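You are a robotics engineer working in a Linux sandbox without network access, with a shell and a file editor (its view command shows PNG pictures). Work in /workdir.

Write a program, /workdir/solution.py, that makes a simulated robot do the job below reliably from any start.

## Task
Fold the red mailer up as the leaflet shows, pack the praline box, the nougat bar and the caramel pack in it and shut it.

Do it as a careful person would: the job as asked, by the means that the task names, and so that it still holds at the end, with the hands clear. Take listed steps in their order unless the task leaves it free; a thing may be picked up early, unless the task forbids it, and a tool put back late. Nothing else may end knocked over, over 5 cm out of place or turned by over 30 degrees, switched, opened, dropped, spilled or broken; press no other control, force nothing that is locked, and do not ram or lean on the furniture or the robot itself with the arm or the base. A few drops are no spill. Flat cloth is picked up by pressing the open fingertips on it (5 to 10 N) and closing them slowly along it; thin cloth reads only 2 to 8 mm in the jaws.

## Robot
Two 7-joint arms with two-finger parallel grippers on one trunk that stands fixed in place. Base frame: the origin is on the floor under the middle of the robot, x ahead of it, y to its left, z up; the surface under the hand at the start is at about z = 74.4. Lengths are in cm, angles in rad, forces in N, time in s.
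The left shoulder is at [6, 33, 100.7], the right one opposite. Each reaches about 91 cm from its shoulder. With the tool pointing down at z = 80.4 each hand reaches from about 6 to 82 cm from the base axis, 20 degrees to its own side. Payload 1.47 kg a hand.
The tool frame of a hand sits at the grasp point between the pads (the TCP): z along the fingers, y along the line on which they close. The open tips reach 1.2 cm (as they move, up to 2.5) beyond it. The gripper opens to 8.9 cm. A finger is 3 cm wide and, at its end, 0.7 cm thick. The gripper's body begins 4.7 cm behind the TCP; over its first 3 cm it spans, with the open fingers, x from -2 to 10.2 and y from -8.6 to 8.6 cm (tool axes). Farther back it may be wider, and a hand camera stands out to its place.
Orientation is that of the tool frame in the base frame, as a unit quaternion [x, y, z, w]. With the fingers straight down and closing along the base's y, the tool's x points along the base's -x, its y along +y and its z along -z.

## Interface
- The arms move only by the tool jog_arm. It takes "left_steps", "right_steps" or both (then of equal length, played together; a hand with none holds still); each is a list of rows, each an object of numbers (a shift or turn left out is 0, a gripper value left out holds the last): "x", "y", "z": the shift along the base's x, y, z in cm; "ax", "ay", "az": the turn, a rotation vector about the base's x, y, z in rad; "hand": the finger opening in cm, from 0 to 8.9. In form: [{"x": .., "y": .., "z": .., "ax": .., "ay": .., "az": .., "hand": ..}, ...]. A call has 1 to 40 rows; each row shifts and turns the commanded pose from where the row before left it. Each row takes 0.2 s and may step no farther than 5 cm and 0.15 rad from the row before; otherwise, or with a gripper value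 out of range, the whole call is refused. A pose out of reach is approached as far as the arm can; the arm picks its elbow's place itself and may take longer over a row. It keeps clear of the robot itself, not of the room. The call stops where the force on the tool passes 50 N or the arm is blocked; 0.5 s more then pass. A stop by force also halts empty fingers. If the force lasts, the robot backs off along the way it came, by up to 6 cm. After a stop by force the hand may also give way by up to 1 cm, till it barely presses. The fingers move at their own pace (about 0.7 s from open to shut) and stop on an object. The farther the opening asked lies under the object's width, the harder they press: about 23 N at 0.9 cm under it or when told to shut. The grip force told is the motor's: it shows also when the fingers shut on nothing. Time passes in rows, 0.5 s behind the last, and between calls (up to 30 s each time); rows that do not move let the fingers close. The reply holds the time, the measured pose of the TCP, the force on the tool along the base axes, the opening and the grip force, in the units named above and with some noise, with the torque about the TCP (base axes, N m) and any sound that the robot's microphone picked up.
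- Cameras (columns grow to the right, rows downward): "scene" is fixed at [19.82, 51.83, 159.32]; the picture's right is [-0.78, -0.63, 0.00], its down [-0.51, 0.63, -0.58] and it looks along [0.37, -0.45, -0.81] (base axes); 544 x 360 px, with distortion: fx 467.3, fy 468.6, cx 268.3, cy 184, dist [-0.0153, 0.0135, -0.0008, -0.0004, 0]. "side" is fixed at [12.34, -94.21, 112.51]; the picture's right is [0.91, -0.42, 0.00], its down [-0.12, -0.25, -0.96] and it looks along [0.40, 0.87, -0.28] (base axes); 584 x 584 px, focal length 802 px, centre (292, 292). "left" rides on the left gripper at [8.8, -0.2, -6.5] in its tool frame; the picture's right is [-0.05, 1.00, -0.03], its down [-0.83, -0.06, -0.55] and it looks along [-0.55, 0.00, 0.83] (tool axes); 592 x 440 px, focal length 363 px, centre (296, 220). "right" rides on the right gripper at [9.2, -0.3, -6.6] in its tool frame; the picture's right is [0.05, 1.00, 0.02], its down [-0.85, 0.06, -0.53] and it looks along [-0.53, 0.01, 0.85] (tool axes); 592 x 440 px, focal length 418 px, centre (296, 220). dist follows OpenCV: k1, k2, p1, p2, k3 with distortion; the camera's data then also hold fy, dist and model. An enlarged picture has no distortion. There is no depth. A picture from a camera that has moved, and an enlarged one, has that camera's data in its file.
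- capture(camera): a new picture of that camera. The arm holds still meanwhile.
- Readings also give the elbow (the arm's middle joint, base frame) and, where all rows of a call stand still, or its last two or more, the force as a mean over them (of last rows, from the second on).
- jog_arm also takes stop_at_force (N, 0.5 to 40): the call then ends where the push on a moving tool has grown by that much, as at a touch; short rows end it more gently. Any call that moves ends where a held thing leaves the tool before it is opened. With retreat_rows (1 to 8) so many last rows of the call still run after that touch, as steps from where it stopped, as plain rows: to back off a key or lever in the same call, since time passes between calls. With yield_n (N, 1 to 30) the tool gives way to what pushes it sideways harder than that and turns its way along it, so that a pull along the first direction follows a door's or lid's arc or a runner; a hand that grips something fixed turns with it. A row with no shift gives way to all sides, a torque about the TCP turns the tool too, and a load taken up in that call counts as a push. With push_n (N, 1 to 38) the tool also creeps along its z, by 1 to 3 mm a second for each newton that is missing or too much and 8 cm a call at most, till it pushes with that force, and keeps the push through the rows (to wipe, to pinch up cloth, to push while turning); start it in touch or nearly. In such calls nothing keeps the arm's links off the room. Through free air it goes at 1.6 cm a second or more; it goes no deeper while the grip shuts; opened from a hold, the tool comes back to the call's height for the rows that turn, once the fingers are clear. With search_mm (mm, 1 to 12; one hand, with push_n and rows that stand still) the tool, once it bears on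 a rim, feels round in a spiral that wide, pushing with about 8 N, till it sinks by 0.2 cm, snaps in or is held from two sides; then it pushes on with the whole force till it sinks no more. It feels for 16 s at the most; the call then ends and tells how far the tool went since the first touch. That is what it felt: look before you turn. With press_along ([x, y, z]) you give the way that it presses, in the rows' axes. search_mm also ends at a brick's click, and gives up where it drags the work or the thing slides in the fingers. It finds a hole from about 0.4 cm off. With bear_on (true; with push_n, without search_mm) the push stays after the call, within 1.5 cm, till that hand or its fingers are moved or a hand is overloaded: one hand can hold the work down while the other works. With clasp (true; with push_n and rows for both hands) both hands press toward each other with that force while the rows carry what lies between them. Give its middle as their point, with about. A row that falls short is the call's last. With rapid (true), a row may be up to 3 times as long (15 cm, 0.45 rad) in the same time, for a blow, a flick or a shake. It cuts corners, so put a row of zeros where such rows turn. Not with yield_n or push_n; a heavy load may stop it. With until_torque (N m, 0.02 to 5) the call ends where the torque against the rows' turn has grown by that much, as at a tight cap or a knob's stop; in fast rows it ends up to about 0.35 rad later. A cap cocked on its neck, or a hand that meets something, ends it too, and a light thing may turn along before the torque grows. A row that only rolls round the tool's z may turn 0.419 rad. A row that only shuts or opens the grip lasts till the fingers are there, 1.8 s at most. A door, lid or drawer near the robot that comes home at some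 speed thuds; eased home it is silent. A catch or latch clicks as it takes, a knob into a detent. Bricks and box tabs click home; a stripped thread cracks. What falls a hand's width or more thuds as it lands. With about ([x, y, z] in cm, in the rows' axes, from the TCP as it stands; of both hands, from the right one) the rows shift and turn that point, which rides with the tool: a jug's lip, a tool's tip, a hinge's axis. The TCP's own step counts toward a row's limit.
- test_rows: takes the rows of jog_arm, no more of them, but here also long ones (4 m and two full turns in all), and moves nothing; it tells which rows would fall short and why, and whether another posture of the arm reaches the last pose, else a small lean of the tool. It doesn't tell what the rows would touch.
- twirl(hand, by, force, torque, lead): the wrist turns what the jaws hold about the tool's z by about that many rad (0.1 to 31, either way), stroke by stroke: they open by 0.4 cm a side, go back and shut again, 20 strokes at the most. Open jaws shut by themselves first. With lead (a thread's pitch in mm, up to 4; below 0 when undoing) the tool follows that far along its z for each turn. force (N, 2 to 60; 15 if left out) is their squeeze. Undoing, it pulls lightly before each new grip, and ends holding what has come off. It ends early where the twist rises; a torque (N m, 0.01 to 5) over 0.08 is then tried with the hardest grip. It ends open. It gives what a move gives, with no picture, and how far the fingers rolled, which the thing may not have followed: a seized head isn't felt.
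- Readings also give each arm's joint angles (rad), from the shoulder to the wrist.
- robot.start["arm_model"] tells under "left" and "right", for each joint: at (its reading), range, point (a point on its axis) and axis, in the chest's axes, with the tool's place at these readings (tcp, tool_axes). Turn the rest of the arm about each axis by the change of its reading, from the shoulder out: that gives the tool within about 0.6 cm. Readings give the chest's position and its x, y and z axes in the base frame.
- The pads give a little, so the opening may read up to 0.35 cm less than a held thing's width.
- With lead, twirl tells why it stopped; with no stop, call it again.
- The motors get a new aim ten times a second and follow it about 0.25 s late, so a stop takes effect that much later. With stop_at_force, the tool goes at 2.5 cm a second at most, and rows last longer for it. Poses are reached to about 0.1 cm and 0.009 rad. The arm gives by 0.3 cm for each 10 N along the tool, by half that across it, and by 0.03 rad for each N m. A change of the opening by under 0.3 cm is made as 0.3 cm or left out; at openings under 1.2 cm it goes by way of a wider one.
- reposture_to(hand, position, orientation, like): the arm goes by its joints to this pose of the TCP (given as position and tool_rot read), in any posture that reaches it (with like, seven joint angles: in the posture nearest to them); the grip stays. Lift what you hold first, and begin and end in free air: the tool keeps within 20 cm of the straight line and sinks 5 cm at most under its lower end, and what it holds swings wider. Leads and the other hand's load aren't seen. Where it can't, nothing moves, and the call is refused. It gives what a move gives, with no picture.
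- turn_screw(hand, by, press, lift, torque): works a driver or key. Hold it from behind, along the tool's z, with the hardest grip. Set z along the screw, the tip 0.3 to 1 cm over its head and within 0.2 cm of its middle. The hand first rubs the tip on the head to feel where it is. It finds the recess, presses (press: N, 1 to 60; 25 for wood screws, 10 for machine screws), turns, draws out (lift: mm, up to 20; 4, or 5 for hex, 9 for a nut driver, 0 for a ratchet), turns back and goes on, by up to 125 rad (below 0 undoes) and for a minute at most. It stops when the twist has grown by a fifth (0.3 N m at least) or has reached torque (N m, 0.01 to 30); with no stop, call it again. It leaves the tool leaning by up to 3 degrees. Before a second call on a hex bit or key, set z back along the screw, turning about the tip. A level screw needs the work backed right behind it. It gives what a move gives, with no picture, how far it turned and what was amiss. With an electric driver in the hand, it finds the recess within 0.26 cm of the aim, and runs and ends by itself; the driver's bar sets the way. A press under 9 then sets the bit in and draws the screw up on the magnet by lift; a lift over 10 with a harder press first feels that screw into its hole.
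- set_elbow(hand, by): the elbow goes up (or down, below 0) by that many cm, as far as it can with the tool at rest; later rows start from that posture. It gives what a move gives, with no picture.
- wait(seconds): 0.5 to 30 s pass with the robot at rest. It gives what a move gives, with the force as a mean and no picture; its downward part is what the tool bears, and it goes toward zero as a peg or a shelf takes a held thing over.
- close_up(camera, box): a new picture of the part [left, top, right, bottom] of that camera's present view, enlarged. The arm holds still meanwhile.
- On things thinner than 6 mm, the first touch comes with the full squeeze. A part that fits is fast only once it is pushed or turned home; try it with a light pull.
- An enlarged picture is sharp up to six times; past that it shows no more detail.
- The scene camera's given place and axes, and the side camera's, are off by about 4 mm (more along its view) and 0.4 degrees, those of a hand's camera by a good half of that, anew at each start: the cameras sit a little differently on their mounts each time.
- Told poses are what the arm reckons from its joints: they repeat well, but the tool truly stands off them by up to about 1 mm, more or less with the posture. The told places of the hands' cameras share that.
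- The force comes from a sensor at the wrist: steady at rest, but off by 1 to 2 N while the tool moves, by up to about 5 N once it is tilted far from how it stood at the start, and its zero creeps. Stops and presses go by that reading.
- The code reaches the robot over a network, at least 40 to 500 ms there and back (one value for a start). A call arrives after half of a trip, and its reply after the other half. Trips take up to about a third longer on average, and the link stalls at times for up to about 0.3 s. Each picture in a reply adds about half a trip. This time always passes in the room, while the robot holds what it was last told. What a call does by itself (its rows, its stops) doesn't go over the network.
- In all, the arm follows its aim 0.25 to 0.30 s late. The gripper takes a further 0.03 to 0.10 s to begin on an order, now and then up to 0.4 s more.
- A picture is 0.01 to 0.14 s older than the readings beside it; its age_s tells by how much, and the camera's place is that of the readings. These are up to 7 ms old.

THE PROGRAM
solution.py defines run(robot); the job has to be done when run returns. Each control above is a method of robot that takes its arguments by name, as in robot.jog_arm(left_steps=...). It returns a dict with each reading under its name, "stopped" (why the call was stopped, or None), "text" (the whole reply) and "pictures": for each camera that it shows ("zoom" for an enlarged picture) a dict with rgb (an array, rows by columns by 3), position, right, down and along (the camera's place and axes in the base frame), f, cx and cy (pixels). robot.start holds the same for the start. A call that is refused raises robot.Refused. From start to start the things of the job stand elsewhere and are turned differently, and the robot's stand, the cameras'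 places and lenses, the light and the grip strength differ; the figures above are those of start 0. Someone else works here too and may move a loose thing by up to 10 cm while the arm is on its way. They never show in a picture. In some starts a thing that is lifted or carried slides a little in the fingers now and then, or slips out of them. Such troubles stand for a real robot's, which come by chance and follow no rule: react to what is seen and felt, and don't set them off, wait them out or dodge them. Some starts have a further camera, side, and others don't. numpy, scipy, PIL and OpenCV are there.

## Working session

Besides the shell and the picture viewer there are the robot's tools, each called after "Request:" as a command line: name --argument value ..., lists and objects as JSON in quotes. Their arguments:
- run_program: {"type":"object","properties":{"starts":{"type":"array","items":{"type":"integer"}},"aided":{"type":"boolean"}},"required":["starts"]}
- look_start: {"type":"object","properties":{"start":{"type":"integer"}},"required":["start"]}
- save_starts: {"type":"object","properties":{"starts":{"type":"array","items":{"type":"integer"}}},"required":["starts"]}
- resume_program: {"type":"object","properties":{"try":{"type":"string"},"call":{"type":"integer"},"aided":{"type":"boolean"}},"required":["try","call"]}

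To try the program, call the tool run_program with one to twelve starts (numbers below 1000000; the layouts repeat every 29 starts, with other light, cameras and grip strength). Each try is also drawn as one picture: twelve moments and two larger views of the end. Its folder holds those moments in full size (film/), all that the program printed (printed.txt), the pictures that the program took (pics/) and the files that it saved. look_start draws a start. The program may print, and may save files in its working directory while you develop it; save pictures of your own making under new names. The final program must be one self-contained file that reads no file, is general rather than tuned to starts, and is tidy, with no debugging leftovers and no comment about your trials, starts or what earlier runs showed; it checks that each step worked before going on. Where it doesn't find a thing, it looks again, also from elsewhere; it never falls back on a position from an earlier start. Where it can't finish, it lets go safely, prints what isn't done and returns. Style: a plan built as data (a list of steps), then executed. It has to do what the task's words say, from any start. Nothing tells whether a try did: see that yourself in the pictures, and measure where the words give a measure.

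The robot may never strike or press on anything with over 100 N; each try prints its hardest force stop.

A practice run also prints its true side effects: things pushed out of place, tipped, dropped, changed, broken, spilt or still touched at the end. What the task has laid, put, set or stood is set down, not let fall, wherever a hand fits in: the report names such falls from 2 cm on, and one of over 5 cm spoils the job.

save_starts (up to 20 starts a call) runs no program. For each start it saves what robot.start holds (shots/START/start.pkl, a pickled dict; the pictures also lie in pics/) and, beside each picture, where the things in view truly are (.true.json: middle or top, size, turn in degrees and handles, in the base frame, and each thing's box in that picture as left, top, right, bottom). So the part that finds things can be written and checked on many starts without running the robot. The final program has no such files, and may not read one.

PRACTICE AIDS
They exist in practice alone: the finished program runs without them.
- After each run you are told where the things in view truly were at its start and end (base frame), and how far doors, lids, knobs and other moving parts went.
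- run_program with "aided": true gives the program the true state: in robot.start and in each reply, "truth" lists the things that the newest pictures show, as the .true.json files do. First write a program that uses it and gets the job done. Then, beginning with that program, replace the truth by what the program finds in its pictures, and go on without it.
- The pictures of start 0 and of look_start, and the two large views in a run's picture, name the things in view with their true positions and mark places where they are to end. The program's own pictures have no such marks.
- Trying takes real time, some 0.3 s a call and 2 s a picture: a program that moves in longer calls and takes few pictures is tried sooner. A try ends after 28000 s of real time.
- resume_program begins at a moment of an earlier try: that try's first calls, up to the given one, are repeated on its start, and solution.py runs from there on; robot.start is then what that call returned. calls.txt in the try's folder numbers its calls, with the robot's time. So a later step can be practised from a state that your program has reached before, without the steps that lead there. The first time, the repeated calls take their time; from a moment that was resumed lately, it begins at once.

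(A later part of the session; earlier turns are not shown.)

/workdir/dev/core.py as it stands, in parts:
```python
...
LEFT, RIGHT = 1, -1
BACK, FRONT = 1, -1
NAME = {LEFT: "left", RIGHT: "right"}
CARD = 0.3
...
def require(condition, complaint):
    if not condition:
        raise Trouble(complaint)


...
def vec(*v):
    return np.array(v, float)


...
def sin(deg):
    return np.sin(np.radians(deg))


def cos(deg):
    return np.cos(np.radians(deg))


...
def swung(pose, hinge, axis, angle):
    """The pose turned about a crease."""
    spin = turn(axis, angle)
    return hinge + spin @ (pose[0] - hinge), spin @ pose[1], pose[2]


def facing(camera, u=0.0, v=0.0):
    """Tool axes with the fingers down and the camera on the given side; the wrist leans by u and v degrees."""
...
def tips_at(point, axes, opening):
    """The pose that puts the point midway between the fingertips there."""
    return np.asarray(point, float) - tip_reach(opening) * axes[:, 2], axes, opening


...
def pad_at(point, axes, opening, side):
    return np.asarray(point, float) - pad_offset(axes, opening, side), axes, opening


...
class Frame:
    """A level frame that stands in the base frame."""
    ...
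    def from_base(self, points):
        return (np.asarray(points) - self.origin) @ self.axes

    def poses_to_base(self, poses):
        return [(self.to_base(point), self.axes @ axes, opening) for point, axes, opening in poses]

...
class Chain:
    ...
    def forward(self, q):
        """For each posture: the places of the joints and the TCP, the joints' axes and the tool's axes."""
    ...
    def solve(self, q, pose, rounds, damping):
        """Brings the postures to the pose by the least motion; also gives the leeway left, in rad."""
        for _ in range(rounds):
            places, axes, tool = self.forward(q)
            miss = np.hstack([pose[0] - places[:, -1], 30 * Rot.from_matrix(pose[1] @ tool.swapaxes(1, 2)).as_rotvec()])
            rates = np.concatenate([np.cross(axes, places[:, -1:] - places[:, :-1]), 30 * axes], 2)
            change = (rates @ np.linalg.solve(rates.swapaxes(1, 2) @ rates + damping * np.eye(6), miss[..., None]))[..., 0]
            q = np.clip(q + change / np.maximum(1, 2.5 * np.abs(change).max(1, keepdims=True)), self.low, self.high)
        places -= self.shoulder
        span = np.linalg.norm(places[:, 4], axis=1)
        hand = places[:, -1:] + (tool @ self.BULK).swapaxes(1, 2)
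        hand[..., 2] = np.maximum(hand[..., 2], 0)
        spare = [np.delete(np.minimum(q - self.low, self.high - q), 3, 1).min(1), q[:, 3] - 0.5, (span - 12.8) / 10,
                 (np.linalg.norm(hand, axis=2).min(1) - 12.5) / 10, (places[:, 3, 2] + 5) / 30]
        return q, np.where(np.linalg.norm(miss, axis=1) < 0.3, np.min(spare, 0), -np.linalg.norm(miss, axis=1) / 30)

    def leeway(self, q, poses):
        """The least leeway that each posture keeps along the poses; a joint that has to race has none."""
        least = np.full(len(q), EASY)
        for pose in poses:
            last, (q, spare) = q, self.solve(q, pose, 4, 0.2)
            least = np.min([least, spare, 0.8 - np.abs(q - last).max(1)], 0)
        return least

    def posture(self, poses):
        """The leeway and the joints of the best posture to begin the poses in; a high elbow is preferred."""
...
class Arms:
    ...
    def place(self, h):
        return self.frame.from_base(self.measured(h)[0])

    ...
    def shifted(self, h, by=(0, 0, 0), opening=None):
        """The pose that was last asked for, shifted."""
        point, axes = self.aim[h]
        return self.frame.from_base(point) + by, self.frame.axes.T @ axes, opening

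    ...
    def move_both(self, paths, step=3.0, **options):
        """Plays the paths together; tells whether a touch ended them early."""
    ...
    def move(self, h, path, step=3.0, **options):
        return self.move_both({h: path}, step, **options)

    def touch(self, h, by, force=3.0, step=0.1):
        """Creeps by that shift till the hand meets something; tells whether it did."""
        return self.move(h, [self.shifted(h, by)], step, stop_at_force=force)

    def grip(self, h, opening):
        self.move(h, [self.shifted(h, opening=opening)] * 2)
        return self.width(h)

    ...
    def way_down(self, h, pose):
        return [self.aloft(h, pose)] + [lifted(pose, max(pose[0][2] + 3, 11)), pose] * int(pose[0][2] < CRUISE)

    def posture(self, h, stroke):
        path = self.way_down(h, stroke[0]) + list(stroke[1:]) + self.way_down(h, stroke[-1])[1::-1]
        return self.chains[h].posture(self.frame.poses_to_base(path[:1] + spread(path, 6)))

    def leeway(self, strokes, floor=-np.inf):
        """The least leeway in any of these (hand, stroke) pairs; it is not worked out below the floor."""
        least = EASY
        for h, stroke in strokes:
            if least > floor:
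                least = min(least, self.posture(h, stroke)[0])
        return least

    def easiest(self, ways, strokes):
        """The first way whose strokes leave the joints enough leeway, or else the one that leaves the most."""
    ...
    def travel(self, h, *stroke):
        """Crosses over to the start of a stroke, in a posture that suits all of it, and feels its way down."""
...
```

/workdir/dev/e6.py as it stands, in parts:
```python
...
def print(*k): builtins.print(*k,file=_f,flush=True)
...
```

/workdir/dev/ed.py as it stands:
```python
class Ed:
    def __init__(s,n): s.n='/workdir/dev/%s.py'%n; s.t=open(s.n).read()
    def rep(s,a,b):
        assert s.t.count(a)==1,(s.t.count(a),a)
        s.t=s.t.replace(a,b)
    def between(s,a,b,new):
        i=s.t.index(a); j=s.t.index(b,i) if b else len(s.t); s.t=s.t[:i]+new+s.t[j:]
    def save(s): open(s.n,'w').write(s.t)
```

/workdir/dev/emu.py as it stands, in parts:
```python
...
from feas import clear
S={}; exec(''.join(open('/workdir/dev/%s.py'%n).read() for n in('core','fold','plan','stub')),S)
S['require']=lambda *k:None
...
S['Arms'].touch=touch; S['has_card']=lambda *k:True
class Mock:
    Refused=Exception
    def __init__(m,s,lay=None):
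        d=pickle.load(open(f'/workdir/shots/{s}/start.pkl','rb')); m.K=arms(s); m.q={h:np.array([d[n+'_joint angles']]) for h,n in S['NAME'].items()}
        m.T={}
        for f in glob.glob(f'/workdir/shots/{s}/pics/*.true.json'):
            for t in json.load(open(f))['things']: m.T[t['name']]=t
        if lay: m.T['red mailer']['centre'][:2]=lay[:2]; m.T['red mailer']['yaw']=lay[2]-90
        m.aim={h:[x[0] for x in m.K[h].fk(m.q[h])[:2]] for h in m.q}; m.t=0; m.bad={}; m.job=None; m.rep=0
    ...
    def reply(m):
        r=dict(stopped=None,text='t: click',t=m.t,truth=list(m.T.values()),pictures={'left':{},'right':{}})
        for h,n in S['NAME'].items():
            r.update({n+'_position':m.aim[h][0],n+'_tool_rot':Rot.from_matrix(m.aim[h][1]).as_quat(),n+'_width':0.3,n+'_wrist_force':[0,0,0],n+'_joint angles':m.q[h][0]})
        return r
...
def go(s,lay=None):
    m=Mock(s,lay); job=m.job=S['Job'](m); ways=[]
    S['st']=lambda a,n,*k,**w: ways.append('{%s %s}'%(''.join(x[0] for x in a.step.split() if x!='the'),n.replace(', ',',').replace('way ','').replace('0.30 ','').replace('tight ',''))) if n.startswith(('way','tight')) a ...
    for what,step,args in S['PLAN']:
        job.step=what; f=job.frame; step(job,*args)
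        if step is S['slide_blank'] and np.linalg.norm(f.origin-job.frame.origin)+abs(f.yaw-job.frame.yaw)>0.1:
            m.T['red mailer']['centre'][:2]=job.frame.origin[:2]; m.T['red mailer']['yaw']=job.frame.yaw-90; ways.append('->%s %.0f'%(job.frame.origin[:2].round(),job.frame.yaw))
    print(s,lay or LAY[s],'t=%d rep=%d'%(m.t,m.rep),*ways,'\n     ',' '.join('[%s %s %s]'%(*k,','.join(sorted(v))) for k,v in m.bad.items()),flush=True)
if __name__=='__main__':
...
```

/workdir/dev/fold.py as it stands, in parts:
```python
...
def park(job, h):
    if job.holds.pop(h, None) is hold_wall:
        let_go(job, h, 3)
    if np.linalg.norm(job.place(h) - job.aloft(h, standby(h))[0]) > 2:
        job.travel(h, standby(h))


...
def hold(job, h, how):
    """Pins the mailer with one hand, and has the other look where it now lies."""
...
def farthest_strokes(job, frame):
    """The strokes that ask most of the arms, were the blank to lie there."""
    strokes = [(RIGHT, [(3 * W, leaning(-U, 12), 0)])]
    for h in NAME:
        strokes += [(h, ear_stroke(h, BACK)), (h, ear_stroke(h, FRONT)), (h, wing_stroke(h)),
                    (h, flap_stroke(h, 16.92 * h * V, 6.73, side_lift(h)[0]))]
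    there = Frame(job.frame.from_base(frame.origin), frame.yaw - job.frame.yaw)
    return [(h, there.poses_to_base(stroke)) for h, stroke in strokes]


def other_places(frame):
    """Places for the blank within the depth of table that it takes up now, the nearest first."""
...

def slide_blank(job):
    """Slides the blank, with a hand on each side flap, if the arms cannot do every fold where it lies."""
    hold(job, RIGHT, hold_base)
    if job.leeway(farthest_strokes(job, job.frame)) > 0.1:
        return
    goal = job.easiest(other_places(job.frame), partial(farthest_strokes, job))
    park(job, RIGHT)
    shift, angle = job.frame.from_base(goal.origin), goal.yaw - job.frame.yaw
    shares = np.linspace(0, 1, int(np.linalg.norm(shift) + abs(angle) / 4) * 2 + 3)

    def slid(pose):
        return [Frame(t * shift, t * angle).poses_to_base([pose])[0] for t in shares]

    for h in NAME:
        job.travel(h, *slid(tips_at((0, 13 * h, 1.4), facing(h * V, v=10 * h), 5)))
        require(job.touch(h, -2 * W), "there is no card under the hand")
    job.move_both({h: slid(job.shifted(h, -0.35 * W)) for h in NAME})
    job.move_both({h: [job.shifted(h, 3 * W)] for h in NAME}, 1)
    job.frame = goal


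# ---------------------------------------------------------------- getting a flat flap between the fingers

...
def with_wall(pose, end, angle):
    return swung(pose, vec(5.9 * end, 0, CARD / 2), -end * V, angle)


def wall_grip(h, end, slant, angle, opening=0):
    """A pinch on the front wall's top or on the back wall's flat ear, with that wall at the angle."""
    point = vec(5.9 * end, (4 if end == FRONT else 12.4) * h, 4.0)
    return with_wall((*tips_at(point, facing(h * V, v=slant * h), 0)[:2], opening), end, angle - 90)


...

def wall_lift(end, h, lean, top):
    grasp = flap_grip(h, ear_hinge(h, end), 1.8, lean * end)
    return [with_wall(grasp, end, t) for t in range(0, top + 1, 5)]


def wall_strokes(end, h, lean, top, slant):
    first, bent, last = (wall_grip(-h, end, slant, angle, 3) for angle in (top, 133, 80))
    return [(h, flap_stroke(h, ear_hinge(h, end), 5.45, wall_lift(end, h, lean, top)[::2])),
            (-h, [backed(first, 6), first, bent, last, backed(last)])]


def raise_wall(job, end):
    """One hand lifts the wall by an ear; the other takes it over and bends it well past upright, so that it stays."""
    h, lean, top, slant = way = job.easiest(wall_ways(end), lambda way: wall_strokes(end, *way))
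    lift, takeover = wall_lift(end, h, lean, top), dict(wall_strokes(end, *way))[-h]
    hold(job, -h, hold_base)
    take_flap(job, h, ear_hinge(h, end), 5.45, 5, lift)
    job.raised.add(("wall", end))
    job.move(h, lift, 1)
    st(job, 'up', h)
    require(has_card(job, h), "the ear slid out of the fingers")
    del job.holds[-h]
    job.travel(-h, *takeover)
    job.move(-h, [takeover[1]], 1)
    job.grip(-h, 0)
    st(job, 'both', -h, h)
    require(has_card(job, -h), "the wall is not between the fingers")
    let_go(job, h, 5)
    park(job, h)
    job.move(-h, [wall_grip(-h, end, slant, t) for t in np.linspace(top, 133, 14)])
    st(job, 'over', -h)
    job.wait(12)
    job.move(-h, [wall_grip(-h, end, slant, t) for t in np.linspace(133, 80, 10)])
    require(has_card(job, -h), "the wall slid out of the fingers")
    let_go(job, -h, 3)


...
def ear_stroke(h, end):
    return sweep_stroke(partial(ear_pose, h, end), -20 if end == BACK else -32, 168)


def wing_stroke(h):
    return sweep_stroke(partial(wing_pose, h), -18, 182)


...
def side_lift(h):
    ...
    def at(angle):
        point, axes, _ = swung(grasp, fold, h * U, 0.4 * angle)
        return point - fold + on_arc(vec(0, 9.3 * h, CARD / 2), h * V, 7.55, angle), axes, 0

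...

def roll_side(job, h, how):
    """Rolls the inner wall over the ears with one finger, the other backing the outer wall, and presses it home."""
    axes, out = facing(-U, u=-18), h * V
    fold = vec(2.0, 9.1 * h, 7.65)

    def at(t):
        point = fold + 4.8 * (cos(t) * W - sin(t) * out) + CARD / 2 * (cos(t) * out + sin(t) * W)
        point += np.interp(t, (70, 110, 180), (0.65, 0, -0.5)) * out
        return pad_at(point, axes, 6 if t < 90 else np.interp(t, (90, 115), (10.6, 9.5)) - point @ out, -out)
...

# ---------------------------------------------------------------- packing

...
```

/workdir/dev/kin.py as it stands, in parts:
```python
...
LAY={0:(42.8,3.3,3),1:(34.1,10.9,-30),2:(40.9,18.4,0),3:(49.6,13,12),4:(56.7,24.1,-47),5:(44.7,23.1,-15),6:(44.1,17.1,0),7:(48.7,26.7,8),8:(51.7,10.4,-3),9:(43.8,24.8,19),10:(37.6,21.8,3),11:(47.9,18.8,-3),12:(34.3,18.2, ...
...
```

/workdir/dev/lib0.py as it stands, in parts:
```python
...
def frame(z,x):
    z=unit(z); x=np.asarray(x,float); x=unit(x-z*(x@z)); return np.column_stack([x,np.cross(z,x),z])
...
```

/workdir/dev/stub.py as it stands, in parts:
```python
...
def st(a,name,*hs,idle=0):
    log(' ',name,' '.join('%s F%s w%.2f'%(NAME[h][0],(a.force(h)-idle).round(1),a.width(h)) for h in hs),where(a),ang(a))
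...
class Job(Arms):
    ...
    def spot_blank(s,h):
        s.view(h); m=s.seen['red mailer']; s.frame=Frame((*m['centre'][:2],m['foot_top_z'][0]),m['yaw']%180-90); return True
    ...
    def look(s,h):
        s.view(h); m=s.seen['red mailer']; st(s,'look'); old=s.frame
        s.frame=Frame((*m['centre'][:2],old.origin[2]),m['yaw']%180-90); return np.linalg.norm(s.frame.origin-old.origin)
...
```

Request:
run_program --starts '[8]'

```text
start 8: the program ran to its end; ended at 28 s after 17 calls; force stops 0; side effects: none; picture: runs/055_start8/film.png
truly, at the start (base frame, cm): red mailer middle [51.7, 10.4, 74.6], turned -93.0 degrees; praline box middle [38.9, -9.1, 75.2], turned -106.0 degrees; red mailer inside top [52.1, 10.4, 74.7], turned -93.0 degrees; nougat bar middle [50.5, -26.7, 75.2], turned -151.0 degrees; caramel pack middle [65.0, -13.4, 75.3], turned 83.0 degrees; red mailer front wall middle [42.3, 10.8, 74.6], turned to 0.0 degrees (shut 90.0, open 0.0); red mailer left front ear middle [43.0, 22.4, 74.6], turned to -0.0 degrees (shut 90.0, open 0.0); red mailer right inner wall middle [50.7, -9.9, 74.6], turned to 0.0 degrees (shut 90.0, open 0.0); red mailer right front ear middle [41.9, -0.8, 74.6], turned to -0.0 degrees (shut 90.0, open 0.0); red mailer left outer wall middle [52.2, 23.2, 74.6], turned to -0.0 degrees (shut 90.0, open 0.0); red mailer right wall top middle [50.9, -6.2, 74.6], turned to 0.0 degrees (shut 90.0, open 0.0); red mailer right outer wall middle [51.1, -2.4, 74.6], turned to -0.0 degrees (shut 90.0, open 0.0); red mailer back wall middle [61.0, 10.0, 74.6], turned to -0.0 degrees (shut 90.0, open 0.0); red mailer left wall top middle [52.4, 27.0, 74.6], turned to 0.0 degrees (shut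 90.0, open 0.0); red mailer left back ear middle [61.4, 21.6, 74.6], turned to 0.0 degrees (shut 90.0, open 0.0); red mailer left inner wall middle [52.6, 30.7, 74.6], turned to 0.0 degrees (shut 90.0, open 0.0)
truly, at the end (base frame, cm): red mailer middle [51.7, 10.4, 74.6], turned -93.0 degrees; praline box middle [38.9, -9.1, 75.2], turned -106.0 degrees; red mailer inside top [52.1, 10.4, 74.7], turned -93.0 degrees; nougat bar middle [50.5, -26.7, 75.2], turned -151.0 degrees; caramel pack middle [65.0, -13.4, 75.3], turned 83.0 degrees; red mailer left front ear middle [43.0, 22.4, 74.6], turned to -0.0 degrees (shut 90.0, open 0.0); red mailer left wall top middle [52.4, 27.0, 74.6], turned to 0.0 degrees (shut 90.0, open 0.0); red mailer left inner wall middle [52.6, 30.7, 74.6], turned to 0.0 degrees (shut 90.0, open 0.0); red mailer left outer wall middle [52.2, 23.2, 74.6], turned to -0.0 degrees (shut 90.0, open 0.0); red mailer front wall middle [42.3, 10.8, 74.6], turned to 0.0 degrees (shut 90.0, open 0.0); gingerbread roof plank middle [43.6, 52.5, 74.8], turned -16.0 degrees; red mailer left back ear middle [61.4, 21.6, 74.6], turned to 0.0 degrees (shut 90.0, open 0.0); red mailer right inner wall middle [50.7, -9.9, 74.6], turned to 0.0 degrees (shut 90.0, open 0.0); red mailer right wall top middle [50.9, -6.2, 74.6], turned to 0.0 degrees (shut 90.0, open 0.0); red mailer right front ear middle [41.9, -0.8, 74.6], turned to -0.0 degrees (shut 90.0, open 0.0); gingerbread roof plank middle [38.7, 58.3, 74.8], turned -7.0 degrees
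truly, parts that move: red mailer front wall turns from 90 (shut) to 0 (open) degrees: 0 at the start, 0 to 0 on the way, 0 at the end; red mailer left front ear turns from 90 (shut) to 0 (open) degrees: -0 at the start, -0 to -0 on the way, -0 at the end; red mailer right inner wall turns from 90 (shut) to 0 (open) degrees: 0 at the start, 0 to 0 on the way, 0 at the end; red mailer right front ear turns from 90 (shut) to 0 (open) degrees: -0 at the start, -0 to -0 on the way, -0 at the end; red mailer left outer wall turns from 90 (shut) to 0 (open) degrees: -0 at the start, -0 to -0 on the way, -0 at the end; red mailer right wall top turns from 90 (shut) to 0 (open) degrees: 0 at the start, 0 to 0 on the way, 0 at the end; red mailer right outer wall turns from 90 (shut) to 0 (open) degrees: -0 at the start, -0 to -0 on the way, -0 at the end; red mailer back wall turns from 90 (shut) to 0 (open) degrees: -0 at the start, -0 to -0 on the way, -0 at the end
1 [-0.74 -0.18  1.05  2.95  0.64  0.01  2.85]
  5 [-0.74 -0.18  1.05  2.95  0.64  0.    2.85] ["w 1 (row 1: the arm would meet the robot's body; short by 0.0 cm and 0.087 rad)"]
  -5 [-0.44 -0.12  0.72  2.92  0.93  0.02  2.54] []
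  -5 [-0.33 -0.12  0.58  2.88  1.19  0.09  2.27] []
  5 [-0.41 -0.12  0.7   2.92  0.91  0.02  2.57] []
1 [-0.32 -0.3   0.78  3.03  0.57  0.08  3.06]
  5 [-0.32 -0.3   0.77  3.03  0.57  0.07  3.06] ["w 1 (row 1: the arm would meet the robot's body; short by 0.0 cm and 0.087 rad)"]
  -5 [-0.06 -0.26  0.48  3.03  0.76  0.05  2.84] []
  -5 [ 0.11 -0.24  0.29  2.99  1.06  0.08  2.54] []
  5 [-0.09 -0.26  0.52  3.02  0.8   0.07  2.81] []
a pose is out of reach [-0.066, -0.351, 0.564, 3.081, 0.932, 0.105, 2.758]
[-0.066, -0.351, 0.564, 3.081, 0.932, 0.105, 2.758]
```

```bash
cd /workdir/dev && python3 - <<'E'
from ed import Ed
c=Ed('core')
c.between("        span = np.linalg.norm(places[:, 4], axis=1)\n","        return q, np.where",'''        hand = places[:, -1:] + (tool @ self.BULK).swapaxes(1, 2)
        hand[..., 2] = np.maximum(hand[..., 2], 0)
        ends = np.delete(np.minimum(q - self.low, self.high - q), 3, 1).min(1)
        stretched, twisted = q[:, 3] - 0.5, 2.2 - np.abs(q[:, 4])
        folded = 2 * (3.15 - 0.2 * np.minimum(q[:, 2] ** 2, 2) - q[:, 3])
        spare = [ends, stretched, twisted, folded, (places[:, 3, 2] - 2) / 30,
                 (np.linalg.norm(hand, axis=2).min(1) - 12.5) / 10]
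''')
c.save()
f=Ed('fold')
f.between("def wall_grip(","def wall_lift",'''def wall_grip(h, end, slant, camera, angle, opening=0):
    """A pinch on the front wall's top or on the back wall's flat ear, with that wall at the angle."""
    point = vec(5.9 * end, (4 if end == FRONT else 12.4) * h, 4.0)
    return with_wall((*tips_at(point, facing(camera * h * V, v=slant * h), 0)[:2], opening), end, angle - 90)


def wall_ways(end):
    """The ways to raise a wall: which hand lifts it and leans how far, how high, and how the other hand stands."""
    leans, grips = (15, 25, 35), ((39, 1),)
    if end == FRONT:
        leans, grips = (25, 15, 35, 45), ((10, 1), (25, -1), (25, 1), (0, 1))
    return [way for way in itertools.product(NAME, leans, (60, 70, 80, 90), grips) if way[2] - way[1] <= 45]


''')
f.rep("def wall_strokes(end, h, lean, top, slant):\n    first, bent, last = (wall_grip(-h, end, slant, angle, 3)","def wall_strokes(end, h, lean, top, grip):\n    first, bent, last = (wall_grip(-h, end, *grip, angle, 3)")
f.rep("h, lean, top, slant = way","h, lean, top, grip = way")
f.rep("wall_grip(-h, end, slant, t) for t in np.linspace(top","wall_grip(-h, end, *grip, t) for t in np.linspace(top")
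f.rep("wall_grip(-h, end, slant, t) for t in np.linspace(133","wall_grip(-h, end, *grip, t) for t in np.linspace(133")
f.rep("h * V, 7.55, angle)","h * V, 7.55 - angle / 100, angle)")
f.between("def roll_side(","# ---------------------------------------------------------------- packing",'''def roll_stroke(h):
    """From beside the inner wall over the top with it, till it hangs down inside."""
    axes, out = facing(-U, u=-18), h * V
    fold = vec(2.0, 9.1 * h, 7.65)

    def at(t):
        point = fold + 4.8 * (cos(t) * W - sin(t) * out) + CARD / 2 * (cos(t) * out + sin(t) * W)
        point += np.interp(t, (70, 110, 180), (0.65, 0, -0.5)) * out
        return pad_at(point, axes, 6 if t < 90 else np.interp(t, (90, 115), (10.6, 9.5)) - point @ out, -out)

    return [pad_at((2.0, 19.5 * h, 10.5), axes, 6, -out)] + [at(t) for t in np.linspace(30, 180, 26)]


def rocked(h, pose, angle):
    return swung(pose, vec(0, 8.94 * h, 4), h * U, angle)


def roll_and_rock(h):
    roll = roll_stroke(h)
    return roll[:1] + roll[1::5] + [rocked(h, roll[-1], 5), roll[-1]]


def roll_side(job, h, how):
    """Rolls the inner wall over the ears with one finger, the other backing the outer wall, and presses it home."""
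    job.holds[-h] = how
    how(job, -h)
    job.travel(h, *roll_and_rock(h))
    job.move(h, roll_stroke(h), 1)
    st(job, 'rolled', h)
    job.grip(h, 1.0)
    lean = 0
    for angle, force, rows in ((0, 16, 8), (5, 12, 4), (5, 28, 4), (7, 28, 4), (9, 28, 4)):
        job.move(h, [rocked(h, job.shifted(h), angle - lean)] * rows, push_n=force, press_along=[0, 0, -1])
        st(job, 'press %.2f' % job.place(h)[2], h)
        lean = angle
        if "click" in job.reply["text"]:
            break
    u, _, w = job.shifted(h)[0]
    job.move(h, [(vec(u, 8.94 * h, w + 0.3), facing(-U, u=-18), 1.3)], 0.5)
    job.move(h, [job.shifted(h)] * 5, push_n=32, press_along=[0, 0, -1])
    st(job, 'home %.2f' % job.place(h)[2], h)
    job.move(h, [job.shifted(h, W, 3)], 0.5)
    job.move(h, [job.shifted(h, 8 * W)])


''')
f.rep("(h, ear_stroke(h, FRONT)), (h, wing_stroke(h)),\n","(h, ear_stroke(h, FRONT)), (h, wing_stroke(h)), (h, roll_and_rock(h)),\n")
f.between("def slide_blank(","# ---------------------------------------------------------------- getting a flat",'''def drag(job, goal):
    """Slides the blank toward the goal with a hand on each side flap."""
    shift, angle = job.frame.from_base(goal.origin), goal.yaw - job.frame.yaw
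    shares = np.linspace(0, 1, int(np.linalg.norm(shift) + abs(angle) / 4) + 3)

    def slid(pose):
        return [Frame(t * shift, t * angle).poses_to_base([pose])[0] for t in shares]

    park(job, RIGHT)
    for h in NAME:
        job.travel(h, *slid(tips_at((0, 13 * h, 1.4), facing(h * V, v=10 * h), 5)))
        require(job.touch(h, -2 * W), "there is no card under the hand")
    job.move_both({h: [job.shifted(h, -0.6 * W)] * 2 + slid(job.shifted(h, -0.6 * W)) for h in NAME})
    st(job, 'dragged to %s %.0f' % (shift, angle), LEFT, RIGHT)
    job.move_both({h: [job.shifted(h, 3 * W)] for h in NAME}, 1)
    job.frame = goal
    park(job, LEFT)
    job.look(LEFT)


def place_blank(job):
    """Moves the blank only if the arms cannot do every fold where it lies."""
    goal = None
    for _ in range(3):
        hold(job, RIGHT, hold_base)
        if job.leeway(farthest_strokes(job, job.frame)) > 0.1:
            return
        goal = goal or job.easiest(other_places(job.frame), partial(farthest_strokes, job))
        drag(job, goal)


''')
f.save()
p=Ed('plan'); p.rep('slide_blank','place_blank'); p.save()
e=Ed('emu')
e.between("        if step is S['slide_blank']","    print(s,lay","")
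e.rep("    for what,step,args in S['PLAN']:","""    def drag(job,goal):
        m.T['red mailer']['centre'][:2]=goal.origin[:2]; m.T['red mailer']['yaw']=goal.yaw-90; ways.append('->%s %.0f'%(goal.origin[:2].round(),goal.yaw)); DRAG(job,goal)
    S['drag']=drag
    for what,step,args in S['PLAN']:""")
e.rep("class Mock:","DRAG=S['drag']\nclass Mock:")
e.save()
E
./emu
```

```text
0 (42.8, 3.3, 3) t=876 rep=58 {rfw 0.16 (1,15,60,(0,1))} {rbw (1,35,60,(39,1))} 
1 (34.1, 10.9, -30) t=946 rep=64 {biwr 0.10 <Frame object at 0x7f7ad04954f0>} ->[34. 10.] -8 {rfw -0.02 (-1,25,70,(0,1))} {rfw right -0.02} {rfw left 0.07} {rbw 0.23 (-1,35,80,(39,1))} {frbei right 0.11} {flbei left 0.10} {flfei left 0.13} 
      [raise front wall R j7] [raise front wall L j4]
2 (40.9, 18.4, 0) t=900 rep=61 {rfw (-1,35,80,(25,-1))} {rbw (1,25,60,(39,1))} {rliwi left 0.14} 
3 (49.6, 13, 12) t=903 rep=61 {rfw (-1,45,80,(10,1))} {rbw 0.25 (1,35,80,(39,1))} 
4 (56.7, 24.1, -47) t=929 rep=63 ->[53. 20.] -12 {biwr right 0.14} {rfw (1,25,60,(25,-1))} {rbw (1,15,60,(39,1))} 
5 (44.7, 23.1, -15) t=880 rep=58 {rfw (1,25,60,(25,-1))} {rbw (1,15,60,(39,1))} 
6 (44.1, 17.1, 0) t=900 rep=61 {rfw (-1,35,80,(10,1))} {rbw (1,25,60,(39,1))} 
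7 (48.7, 26.7, 8) t=962 rep=66 ->[49. 23.] 8 {rfw (-1,35,70,(25,1))} {rbw 0.26 (1,35,70,(39,1))} {pcp 0.26 (20,-1,8,1)} 
8 (51.7, 10.4, -3) t=903 rep=61 {rfw (-1,25,60,(10,1))} {rbw (1,25,60,(39,1))} 
9 (43.8, 24.8, 19) t=908 rep=61 {rfw 0.27 (-1,45,80,(0,1))} {rbw 0.09 (1,35,70,(39,1))} {rbw left 0.09} {rbw right 0.15} {flbei left 0.11} 
10 (37.6, 21.8, 3) t=950 rep=66 {biwr 0.16 <Frame object at 0x7f91a80e96d0>} ->[39. 18.] 2 {rfw 0.23 (-1,45,90,(0,1))} {rbw (1,35,60,(39,1))} 
      [raise front wall R fast]
11 (47.9, 18.8, -3) t=877 rep=58 {rfw (1,25,70,(25,-1))} {rbw (1,25,60,(39,1))} 
12 (34.3, 18.2, 3) t=1033 rep=75 {biwr 0.07 <Frame object at 0x7f91a80a2750>} ->[36. 18.] 0 ->[36. 18.] 0 ->[36. 18.] 0 {rfw 0.04 (-1,35,80,(0,1))} {rfw left 0.04} {rbw (1,35,60,(39,1))} {flfei left 0.07} {rliwi left 0.12} {flwi left 0.09} 
      [raise front wall R fast] [raise front wall L j4] [fold left front ear  L j4]
13 (52, 21.2, -2) t=902 rep=61 {rfw (-1,25,60,(25,1))} {rbw 0.28 (1,25,70,(39,1))} 
14 (36.1, 13.7, -22) t=955 rep=66 {biwr 0.19 <Frame object at 0x7f91a80a27b0>} ->[37. 12.] -6 {rfw 0.05 (-1,25,70,(0,1))} {rfw right 0.05} {rfw left 0.11} {rbw (1,35,60,(39,1))} 
      [raise front wall R j7]
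```

```bash
cd /workdir && for s in 0 1 2 3 4 7 10 12; do echo "## $s" $(grep -E "way .*\(|tight" runs/054_start$s/log.txt | cut -d'[' -f1); done; grep -h -E "way .*\(|tight" runs/051_start9/log.txt | cut -d'[' -f1; sed -n 45,56p runs/054_start1/calls.txt
```

```text
## 0 way 0.30 (1, 25, 60, 10) way 0.30 (1, 15, 60, 39)
## 1 way 0.30 (1, 25, 60, 39)
## 2 way 0.30 (1, 15, 60, 10) way 0.30 (1, 15, 60, 39)
## 3 way 0.30 (1, 25, 60, 25) way 0.30 (1, 25, 70, 39)
## 4 tight right 0.30 tight right 0.14 way 0.30 (1, 25, 60, 25) way 0.30 (1, 15, 60, 39) tight left 0.25 tight left -0.09
## 7 way 0.30 (1, 25, 70, 39) way 0.30 (1, 25, 70, 39)
## 10 way 0.30 (-1, 35, 80, 10) way 0.30 (1, 15, 60, 39)
## 12 way 0.23 (-1, 35, 80, 0) tight right 0.23 way 0.30 (1, 35, 60, 39) tight left 0.30
  way 0.30 (-1, 35, 70, 0)  
  way 0.30 (1, 35, 80, 39)  
45 79.5 s jog_arm
46 80.9 s jog_arm
47 82.3 s jog_arm
48 83.3 s jog_arm
49 85.3 s jog_arm
50 88.2 s reposture_to
51 89.5 s jog_arm
52 92.5 s jog_arm
53 92.6 s capture
54 92.7 s capture
```

```bash
cd /workdir && cat > /tmp/b.py <<'E'
import sys; sys.path.insert(0,'/workdir/dev')
import emu; from emu import *
src=''.join(open('/workdir/dev/%s.py'%n).read() for n in('core','fold','plan','stub'))
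old=src.replace("spare = [ends, stretched, twisted, folded, (places[:, 3, 2] - 2) / 30,","spare = [ends, stretched, (np.linalg.norm(places[:, 4], axis=1)-12.8)/10, (places[:, 3, 2] +5) / 30,")
O={}; exec(old,O)
W={0:((1,25,60,10),(1,15,60,39)),1:((1,25,60,39),),2:((1,15,60,10),(1,15,60,39)),3:((1,25,60,25),(1,25,70,39)),10:((-1,35,80,10),(1,15,60,39)),12:((-1,35,80,0),(1,35,60,39)),9:((-1,35,70,0),(1,35,80,39))}
for s,ws in W.items():
    m=Mock(s); job=O['Job'](m); job.spot_blank(1)
    for end,w in zip((-1,1),ws):
        for h,stroke in O['wall_strokes'](end,*w[:3],(w[3],1)):
            l,q=job.posture(h,stroke); path=job.way_down(h,stroke[0])+list(stroke[1:])+job.way_down(h,stroke[-1])[1::-1]
            P=job.frame.poses_to_base(path[:1]+O['spread'](path,6)); Q=[];q=q[None];E=[]
            for p in P: q,_=job.chains[h].solve(q,p,4,.2); Q.append(q[0]); E.append(job.chains[h].forward(q)[0][0,3])
            Q=np.array(Q); E=np.array(E); print(s,end,w,h,'%.2f'%l,Q.min(0),Q.max(0),E[E[:,2].argmin()].round(),'fold %.2f'%(3.15-0.2*np.minimum(Q[:,2]**2,2)-Q[:,3]).min())
E
python3 /tmp/b.py
```

```text
0 -1 (1, 25, 60, 10) 1 0.30 [-0.9  -0.87  0.77  1.89  0.3   0.38 -0.96] [-0.38  0.39  1.66  2.91  2.37  1.78  0.44] [-10.  19. 122.] fold -0.16
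0 -1 (1, 25, 60, 10) -1 0.30 [-1.95 -1.23  0.88  1.55  0.79  0.55  1.33] [-0.2  -0.78  2.15  2.73  1.77  1.86  1.7 ] [-19. -23. 113.] fold 0.02
0 1 (1, 15, 60, 39) 1 0.30 [-1.57  0.04  0.22  1.76  0.02 -1.07 -1.81] [0.15 1.03 2.45 2.91 1.96 1.3  0.41] [ 28.  47. 114.] fold -0.16
0 1 (1, 15, 60, 39) -1 0.30 [-0.22  0.07  0.16  1.36  0.62  0.42 -0.78] [0.01 0.67 0.55 2.57 2.41 1.77 1.8 ] [ 28. -32. 120.] fold 0.54
1 -1 (1, 25, 60, 39) 1 0.30 [ 0.3  -0.75 -0.53  1.74  0.08  0.4  -1.48] [ 0.5   0.28 -0.03  3.07  1.12  1.99 -0.05] [ -9.  38. 126.] fold 0.02
1 -1 (1, 25, 60, 39) -1 0.30 [-1.14 -1.28  0.92  2.41  0.82  0.08  1.65] [ 0.2  -0.66  2.05  2.68  2.24  1.37  2.7 ] [-22. -31. 111.] fold 0.11
2 -1 (1, 15, 60, 10) 1 0.30 [-1.1  -0.97  0.5   1.74  0.03  0.54 -1.2 ] [-0.64  0.53  1.15  3.08  1.48  2.03  0.27] [ -9.  17. 121.] fold -0.05
2 -1 (1, 15, 60, 10) -1 0.30 [-2.03 -1.06  1.24  1.21  0.53  0.34  1.86] [-0.35 -0.5   2.45  2.3   1.1   1.74  2.23] [ 21. -10. 112.] fold 0.45
2 1 (1, 15, 60, 39) 1 0.30 [-0.41 -0.87 -0.    1.93  0.11  0.39 -2.42] [0.09 0.45 0.33 2.91 2.18 1.32 0.05] [-11.  25. 124.] fold 0.23
2 1 (1, 15, 60, 39) -1 0.30 [-0.36  0.09  0.57  1.48  0.32 -1.09  0.98] [0.03 1.18 1.23 2.51 1.03 1.42 2.08] [ 34. -35. 110.] fold 0.38
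3 -1 (1, 25, 60, 25) 1 0.30 [ 0.14 -0.49 -0.23  1.8   0.09  0.14 -2.02] [0.42 0.34 0.07 2.82 2.74 1.79 0.52] [ 20.  31. 127.] fold 0.33
3 -1 (1, 25, 60, 25) -1 0.30 [-2.34 -1.24  1.    0.9   0.75  0.37  0.49] [-0.41 -0.24  2.44  2.47  2.1   1.9   1.75] [ 29. -14. 106.] fold 0.31
3 1 (1, 25, 70, 39) 1 0.30 [-1.8   0.1   0.07  1.63  0.09 -0.99 -2.04] [0.07 1.06 2.36 2.86 2.02 1.3  0.33] [ 24.  53. 114.] fold -0.11
3 1 (1, 25, 70, 39) -1 0.30 [ 0.15  0.54 -0.05  0.92  0.64  0.37 -0.58] [0.38 0.98 0.38 2.1  2.18 1.79 1.75] [ 32. -24. 113.] fold 1.03
10 -1 (-1, 35, 80, 10) -1 0.30 [ 0.29  0.02 -0.51  1.36  0.03 -0.73  0.16] [1.62 0.74 0.76 2.55 1.29 1.85 1.02] [ 19. -14. 119.] fold 0.53
10 -1 (-1, 35, 80, 10) 1 0.30 [-1.94 -1.45  0.47  2.12  0.7   1.19  0.83] [-0.65 -0.98  1.85  3.06  1.56  1.79  1.06] [-12.  10. 108.] fold -0.25
10 1 (1, 15, 60, 39) 1 0.30 [-0.51 -1.02 -0.01  2.09  0.11  0.42 -2.47] [0.01 0.38 0.24 3.04 2.14 1.3  0.01] [-13.  22. 121.] fold 0.10
10 1 (1, 15, 60, 39) -1 0.30 [-0.22  0.1   0.57  1.5   0.3  -1.1   1.05] [0.12 1.17 1.17 2.46 0.98 1.38 2.09] [ 34. -31. 110.] fold 0.45
12 -1 (-1, 35, 80, 0) -1 0.23 [-0.14 -0.19 -0.86  1.57 -0.33 -0.72  0.28] [2.01 0.66 1.09 2.75 1.28 1.88 1.28] [ 15. -13. 121.] fold 0.21
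12 -1 (-1, 35, 80, 0) 1 0.30 [-1.82 -1.4   0.46  2.22  0.44  0.89  1.28] [-0.11 -0.49  1.99  3.08  1.21  1.64  1.59] [-21.  22. 109.] fold -0.21
12 1 (1, 35, 60, 39) 1 0.30 [-0.37 -0.9   0.12  1.94  0.16  0.33 -1.53] [-0.08  0.53  0.24  2.99  1.46  1.35  0.06] [-12.  25. 123.] fold 0.15
12 1 (1, 35, 60, 39) -1 0.30 [-0.41 -0.09  0.66  1.68  0.32 -1.24  0.79] [-0.03  1.27  1.37  2.63  1.2   1.42  2.02] [ 35. -35. 108.] fold 0.22
9 -1 (-1, 35, 70, 0) -1 0.30 [ 0.33  0.24 -0.13  0.93  0.01 -0.67 -0.03] [0.99 0.96 0.63 2.42 0.88 1.96 0.72] [ 27. -16. 113.] fold 0.66
9 -1 (-1, 35, 70, 0) 1 0.30 [-0.05 -0.96 -0.24  2.   -0.41  0.18  1.7 ] [0.38 0.48 0.36 3.07 0.3  1.42 2.6 ] [-14.  39. 122.] fold 0.06
9 1 (1, 35, 80, 39) 1 0.30 [-0.11 -0.97 -0.6   1.67  0.04 -0.86 -2.75] [ 0.99  0.71 -0.14  2.89  2.61  1.49  0.23] [ 29.  37. 120.] fold 0.25
9 1 (1, 35, 80, 39) -1 0.30 [-0.19  0.74  0.49  0.96  0.19 -0.46  0.91] [0.26 1.11 1.04 2.15 0.48 1.46 1.89] [ 34. -34. 111.] fold 0.78
```

```bash
cd /workdir/dev && python3 - <<'E'
from ed import Ed
c=Ed('core')
c.rep("2 * (3.15 - 0.2 * np.minimum(q[:, 2] ** 2, 2) - q[:, 3])","3 * (3.17 - 0.2 * np.minimum(q[:, 2] ** 2, 1.5) - q[:, 3])")
c.rep("2.2 - np.abs(q[:, 4])","2.5 - np.abs(q[:, 4])")
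c.rep("(places[:, 3, 2] - 2) / 30","(places[:, 3, 2] + 0.4 * np.minimum(places[:, 3, 0], 0)) / 30")
c.save()
E
./emu
```

```text
0 (42.8, 3.3, 3) t=876 rep=58 {rfw (1,15,60,(0,1))} {rbw (1,25,60,(39,1))} 
      [pack praline box R j1]
1 (34.1, 10.9, -30) t=945 rep=64 {biwr 0.29 <Frame object at 0x7fe55989d670>} ->[34.  8.] -8 {rfw 0.09 (-1,25,70,(0,1))} {rfw right 0.09} {rbw (-1,25,60,(39,1))} 
      [raise front wall R j7]
2 (40.9, 18.4, 0) t=900 rep=61 {rfw (-1,35,80,(10,1))} {rbw (1,15,60,(39,1))} 
3 (49.6, 13, 12) t=903 rep=61 {rfw (-1,25,70,(0,1))} {rbw (1,35,70,(39,1))} 
4 (56.7, 24.1, -47) t=930 rep=63 ->[53. 20.] -12 {biwr right 0.14} {rfw (1,25,60,(25,-1))} {rbw (1,15,60,(39,1))} 
5 (44.7, 23.1, -15) t=880 rep=58 {rfw (1,25,60,(25,-1))} {rbw (1,15,60,(39,1))} 
6 (44.1, 17.1, 0) t=878 rep=58 {rfw (1,25,60,(10,1))} {rbw (1,25,60,(39,1))} 
7 (48.7, 26.7, 8) t=957 rep=66 ->[49. 23.] 8 {rfw (-1,35,70,(25,1))} {rbw (1,25,70,(39,1))} 
8 (51.7, 10.4, -3) t=881 rep=58 {rfw (1,25,60,(25,-1))} {rbw (1,15,60,(39,1))} 
9 (43.8, 24.8, 19) t=908 rep=61 {rfw (-1,35,70,(0,1))} {rbw 0.22 (1,35,70,(39,1))} 
10 (37.6, 21.8, 3) t=951 rep=66 ->[39. 15.] 0 {rfw (-1,35,80,(10,1))} {rbw (1,25,60,(39,1))} 
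11 (47.9, 18.8, -3) t=877 rep=58 {rfw (1,25,60,(25,1))} {rbw (1,15,60,(39,1))} 
12 (34.3, 18.2, 3) t=953 rep=66 {biwr 0.18 <Frame object at 0x7f24f9cebf50>} ->[36. 11.] 0 {rfw 0.15 (-1,25,70,(0,1))} {rfw right 0.15} {rbw (1,25,60,(39,1))} 
      [fold left front ear  L j4]
13 (52, 21.2, -2) t=902 rep=61 {rfw (-1,25,60,(25,1))} {rbw (1,15,60,(39,1))} 
14 (36.1, 13.7, -22) t=885 rep=58 {rfw (1,15,60,(25,-1))} {rbw (-1,15,60,(39,1))} 
```

```bash
cd /workdir && cat > /tmp/b.py <<'E'
import sys; sys.path.insert(0,'/workdir/dev')
import emu; from emu import *
src=''.join(open('/workdir/dev/%s.py'%n).read() for n in('core','fold','plan','stub'))
for s in (1,2,4,5,7,9,10,12,14):
    m=Mock(s); job=S['Job'](m); job.spot_blank(1)
    print(s,LAY[s],np.array([job.posture(h,st)[0] for h,st in S['farthest_strokes'](job,job.frame)]),end=' | ')
    for lean in (-8,-13,-25,-32):
        O={}; exec(src.replace('facing(-U, u=-18)','facing(-U, u=%d)'%lean),O)
        print(lean,'%.2f'%job.posture(1,O['roll_and_rock'](1))[0],end='  ')
    print()
E
python3 /tmp/b.py
```

```text
1 (34.1, 10.9, -30) [0.3  0.3  0.3  0.3  0.3  0.3  0.22 0.3  0.3  0.3  0.03] | -8 0.30  -13 0.30  -25 0.18  -32 0.12  
2 (40.9, 18.4, 0) [0.3  0.3  0.3  0.3  0.3  0.3  0.3  0.3  0.29 0.3  0.3 ] | -8 0.30  -13 0.30  -25 0.24  -32 0.03  
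4 (56.7, 24.1, -47) [-0.17 -0.42  0.3  -0.2   0.3  -1.95  0.18  0.3   0.21  0.3  -0.13] | -8 0.30  -13 0.30  -25 0.30  -32 0.30  
5 (44.7, 23.1, -15) [0.3 0.3 0.3 0.3 0.3 0.3 0.3 0.3 0.3 0.3 0.3] | -8 0.30  -13 0.30  -25 0.30  -32 0.30  
7 (48.7, 26.7, 8) [ 0.27  0.3   0.3   0.3   0.3   0.3   0.3   0.3   0.3   0.3  -0.09] | -8 0.30  -13 0.30  -25 0.30  -32 0.30  
9 (43.8, 24.8, 19) [0.3  0.3  0.3  0.3  0.29 0.3  0.3  0.3  0.3  0.3  0.3 ] | -8 0.30  -13 0.30  -25 0.17  -32 -0.01  
10 (37.6, 21.8, 3) [0.3  0.3  0.28 0.3  0.07 0.3  0.3  0.3  0.28 0.3  0.3 ] | -8 0.30  -13 0.20  -25 0.08  -32 -0.09  
12 (34.3, 18.2, 3) [ 0.3   0.3  -0.04 -0.03  0.15  0.3   0.3   0.3   0.3   0.3   0.3 ] | -8 0.17  -13 0.16  -25 -0.05  -32 -0.27  
14 (36.1, 13.7, -22) [0.3  0.3  0.3  0.3  0.3  0.3  0.3  0.3  0.3  0.3  0.23] | -8 0.30  -13 0.30  -25 0.16  -32 0.09  
```

```bash
cd /workdir && cat > dev/why.py <<'E'
import sys; sys.path.insert(0,'/workdir/dev')
from emu import *
def why(job,h,stroke):
    l,q=job.posture(h,stroke); path=job.way_down(h,stroke[0])+list(stroke[1:])+job.way_down(h,stroke[-1])[1::-1]
    P=path[:1]+S['spread'](path,6); q=q[None]; print('leeway %.2f'%l)
    for p0,p in zip(P,job.frame.poses_to_base(P)):
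        q0=q; q,sp=job.chains[h].solve(q,p,4,.2)
        if sp[0]<0.3 or np.abs(q-q0).max()>.5 or p0 is P[0]: print('  ',p0[0].round(),q[0],sp,np.abs(q-q0).max().round(2))
def J(s):
    m=Mock(s); job=S['Job'](m); job.spot_blank(1); return job
if __name__=='__main__':
  for s,i in((1,10),(7,10),(12,2),(12,3),(12,4),(10,4)):
    job=J(s); print(s,i); why(job,*S['farthest_strokes'](job,job.frame)[i])
E
python3 dev/why.py
```

```text
1 10
leeway 0.03
   [  0. -18.  31.] [ 1.32 -0.59 -0.26  2.33 -0.16  1.28  1.65] [0.88] 0.0
   [  0. -22.   3.] [ 1.04 -0.13 -0.21  3.07 -0.36 -0.13  1.71] [0.27] 0.27
   [  0. -22.   4.] [ 0.78 -0.13  0.03  3.16 -0.32 -0.34  1.66] [0.03] 0.26
7 10
leeway -0.09
   [  0. -18.  31.] [ 1.05  0.5  -0.49  1.23  0.32  1.42  0.43] [0.73] 0.0
   [ 0. -9. 13.] [ 1.07  1.06 -0.41  0.77  0.22  1.47  0.67] [0.27] 0.15
   [ 0. -8. 17.] [ 0.99  1.19 -0.37  0.36  0.21  1.73  0.7 ] [-0.02] 0.41
   [ 0. -8. 20.] [ 0.97  1.12 -0.26  0.41  0.1   1.74  0.71] [-0.09] 0.12
   [-2. -9. 24.] [ 1.02  0.96 -0.3   0.6   0.1   1.72  0.7 ] [0.1] 0.19
12 2
leeway -0.04
   [-11.  16.  31.] [ 0.27 -1.05 -0.21  2.51 -0.11  1.77  1.78] [0.34] 0.0
   [-11.  16.  26.] [ 0.25 -1.11 -0.23  2.67 -0.13  1.66  1.78] [0.28] 0.16
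   [-11.  16.  21.] [ 0.23 -1.14 -0.26  2.82 -0.17  1.54  1.77] [0.24] 0.15
   [-11.  16.  16.] [ 0.2  -1.14 -0.31  2.96 -0.21  1.41  1.76] [0.24] 0.14
   [-11.  16.  11.] [ 0.17 -1.09 -0.36  3.09 -0.28  1.23  1.75] [0.17] 0.18
   [-11.  16.   6.] [ 0.14 -0.93 -0.43  3.16 -0.35  0.99  1.73] [-0.04] 0.24
   [-10.  13.   5.] [ 0.33 -0.74 -0.38  3.15 -0.26  0.82  1.87] [-0.02] 0.19
   [-9. 13.  5.] [ 0.32 -0.7  -0.4   3.12 -0.27  0.8   1.85] [0.04] 0.04
   [-8. 14.  5.] [ 0.32 -0.65 -0.42  3.1  -0.27  0.77  1.82] [0.12] 0.05
   [-7. 14.  5.] [ 0.33 -0.59 -0.44  3.06 -0.27  0.75  1.81] [0.21] 0.06
   [-6. 14.  5.] [ 0.35 -0.54 -0.46  3.03 -0.25  0.73  1.78] [0.28] 0.05
12 3
leeway -0.03
   [ 9. 17. 31.] [-0.43 -0.28  0.14  2.07  0.32  1.52  1.3 ] [0.95] 0.0
   [ 0.  8. 14.] [-0.09 -0.9   0.29  3.07  0.8   0.68  1.13] [0.25] 0.05
   [ 1.  7. 14.] [-0.05 -0.9   0.32  3.09  0.86  0.61  1.14] [0.18] 0.07
   [ 1.  6. 14.] [ 0.01 -0.88  0.35  3.1   0.91  0.53  1.13] [0.14] 0.08
   [ 2.  5. 14.] [ 0.06 -0.84  0.36  3.1   0.98  0.44  1.1 ] [0.13] 0.1
   [ 3.  5. 14.] [ 0.08 -0.77  0.37  3.07  1.02  0.38  1.08] [0.22] 0.07
   [ 3.  5. 14.] [ 0.08 -0.74  0.36  3.06  1.02  0.37  1.07] [0.26] 0.08
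   [ 1.  6. 14.] [ 0.06 -0.86  0.36  3.11  0.98  0.44  1.11] [0.09] 0.12
   [ 1.  7. 14.] [ 0.02 -0.96  0.34  3.15  0.93  0.52  1.11] [-0.02] 0.1
   [ 0.  8. 14.] [-0.03 -1.02  0.29  3.16  0.88  0.58  1.08] [-0.03] 0.06
   [ 0. 10. 15.] [-0.07 -1.02  0.24  3.16  0.85  0.6   1.02] [-0.02] 0.05
   [ 1. 11. 15.] [-0.11 -0.97  0.19  3.15  0.83  0.59  0.96] [0.04] 0.06
   [ 2. 12. 15.] [-0.14 -0.89  0.14  3.11  0.83  0.57  0.89] [0.16] 0.08
12 4
leeway 0.15
   [ 1. 22. 31.] [ 0.43 -1.07 -0.47  2.56 -0.48  1.29 -2.9 ] [0.15] 0.0
   [ 1. 22. 26.] [ 0.4  -1.09 -0.53  2.71 -0.55  1.17 -2.89] [0.16] 0.14
   [ 1. 22. 21.] [ 0.36 -1.08 -0.61  2.83 -0.63  1.03 -2.88] [0.17] 0.14
   [ 1. 22. 16.] [ 0.32 -1.   -0.72  2.94 -0.74  0.86 -2.86] [0.19] 0.18
   [ 1. 22. 13.] [ 0.3  -0.91 -0.79  2.99 -0.82  0.72 -2.85] [0.18] 0.13
   [ 1. 18. 13.] [ 0.37 -0.92 -0.67  3.01 -0.77  0.73 -2.72] [0.21] 0.13
   [ 1. 14. 14.] [ 0.46 -0.9  -0.56  3.01 -0.71  0.73 -2.59] [0.29] 0.13
   [1. 9. 6.] [ 0.42 -0.37 -0.41  3.04 -0.92  0.2  -2.2 ] [0.29] 0.06
   [1. 9. 6.] [ 0.41 -0.37 -0.4   3.04 -0.92  0.2  -2.2 ] [0.3] 0.11
10 4
leeway 0.07
   [ 1. 22. 31.] [ 0.43 -0.94 -0.6   2.52 -0.52  1.17 -2.98] [0.07] 0.0
   [ 1. 22. 26.] [ 0.41 -0.93 -0.67  2.65 -0.59  1.04 -2.97] [0.08] 0.14
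   [ 1. 22. 21.] [ 0.39 -0.89 -0.76  2.75 -0.67  0.88 -2.96] [0.1] 0.16
   [ 1. 22. 16.] [ 0.38 -0.77 -0.87  2.84 -0.77  0.68 -2.94] [0.12] 0.2
   [ 1. 22. 13.] [ 0.4  -0.66 -0.95  2.87 -0.83  0.54 -2.92] [0.14] 0.14
   [ 1. 18. 13.] [ 0.42 -0.68 -0.84  2.9  -0.81  0.55 -2.8 ] [0.26] 0.12
```

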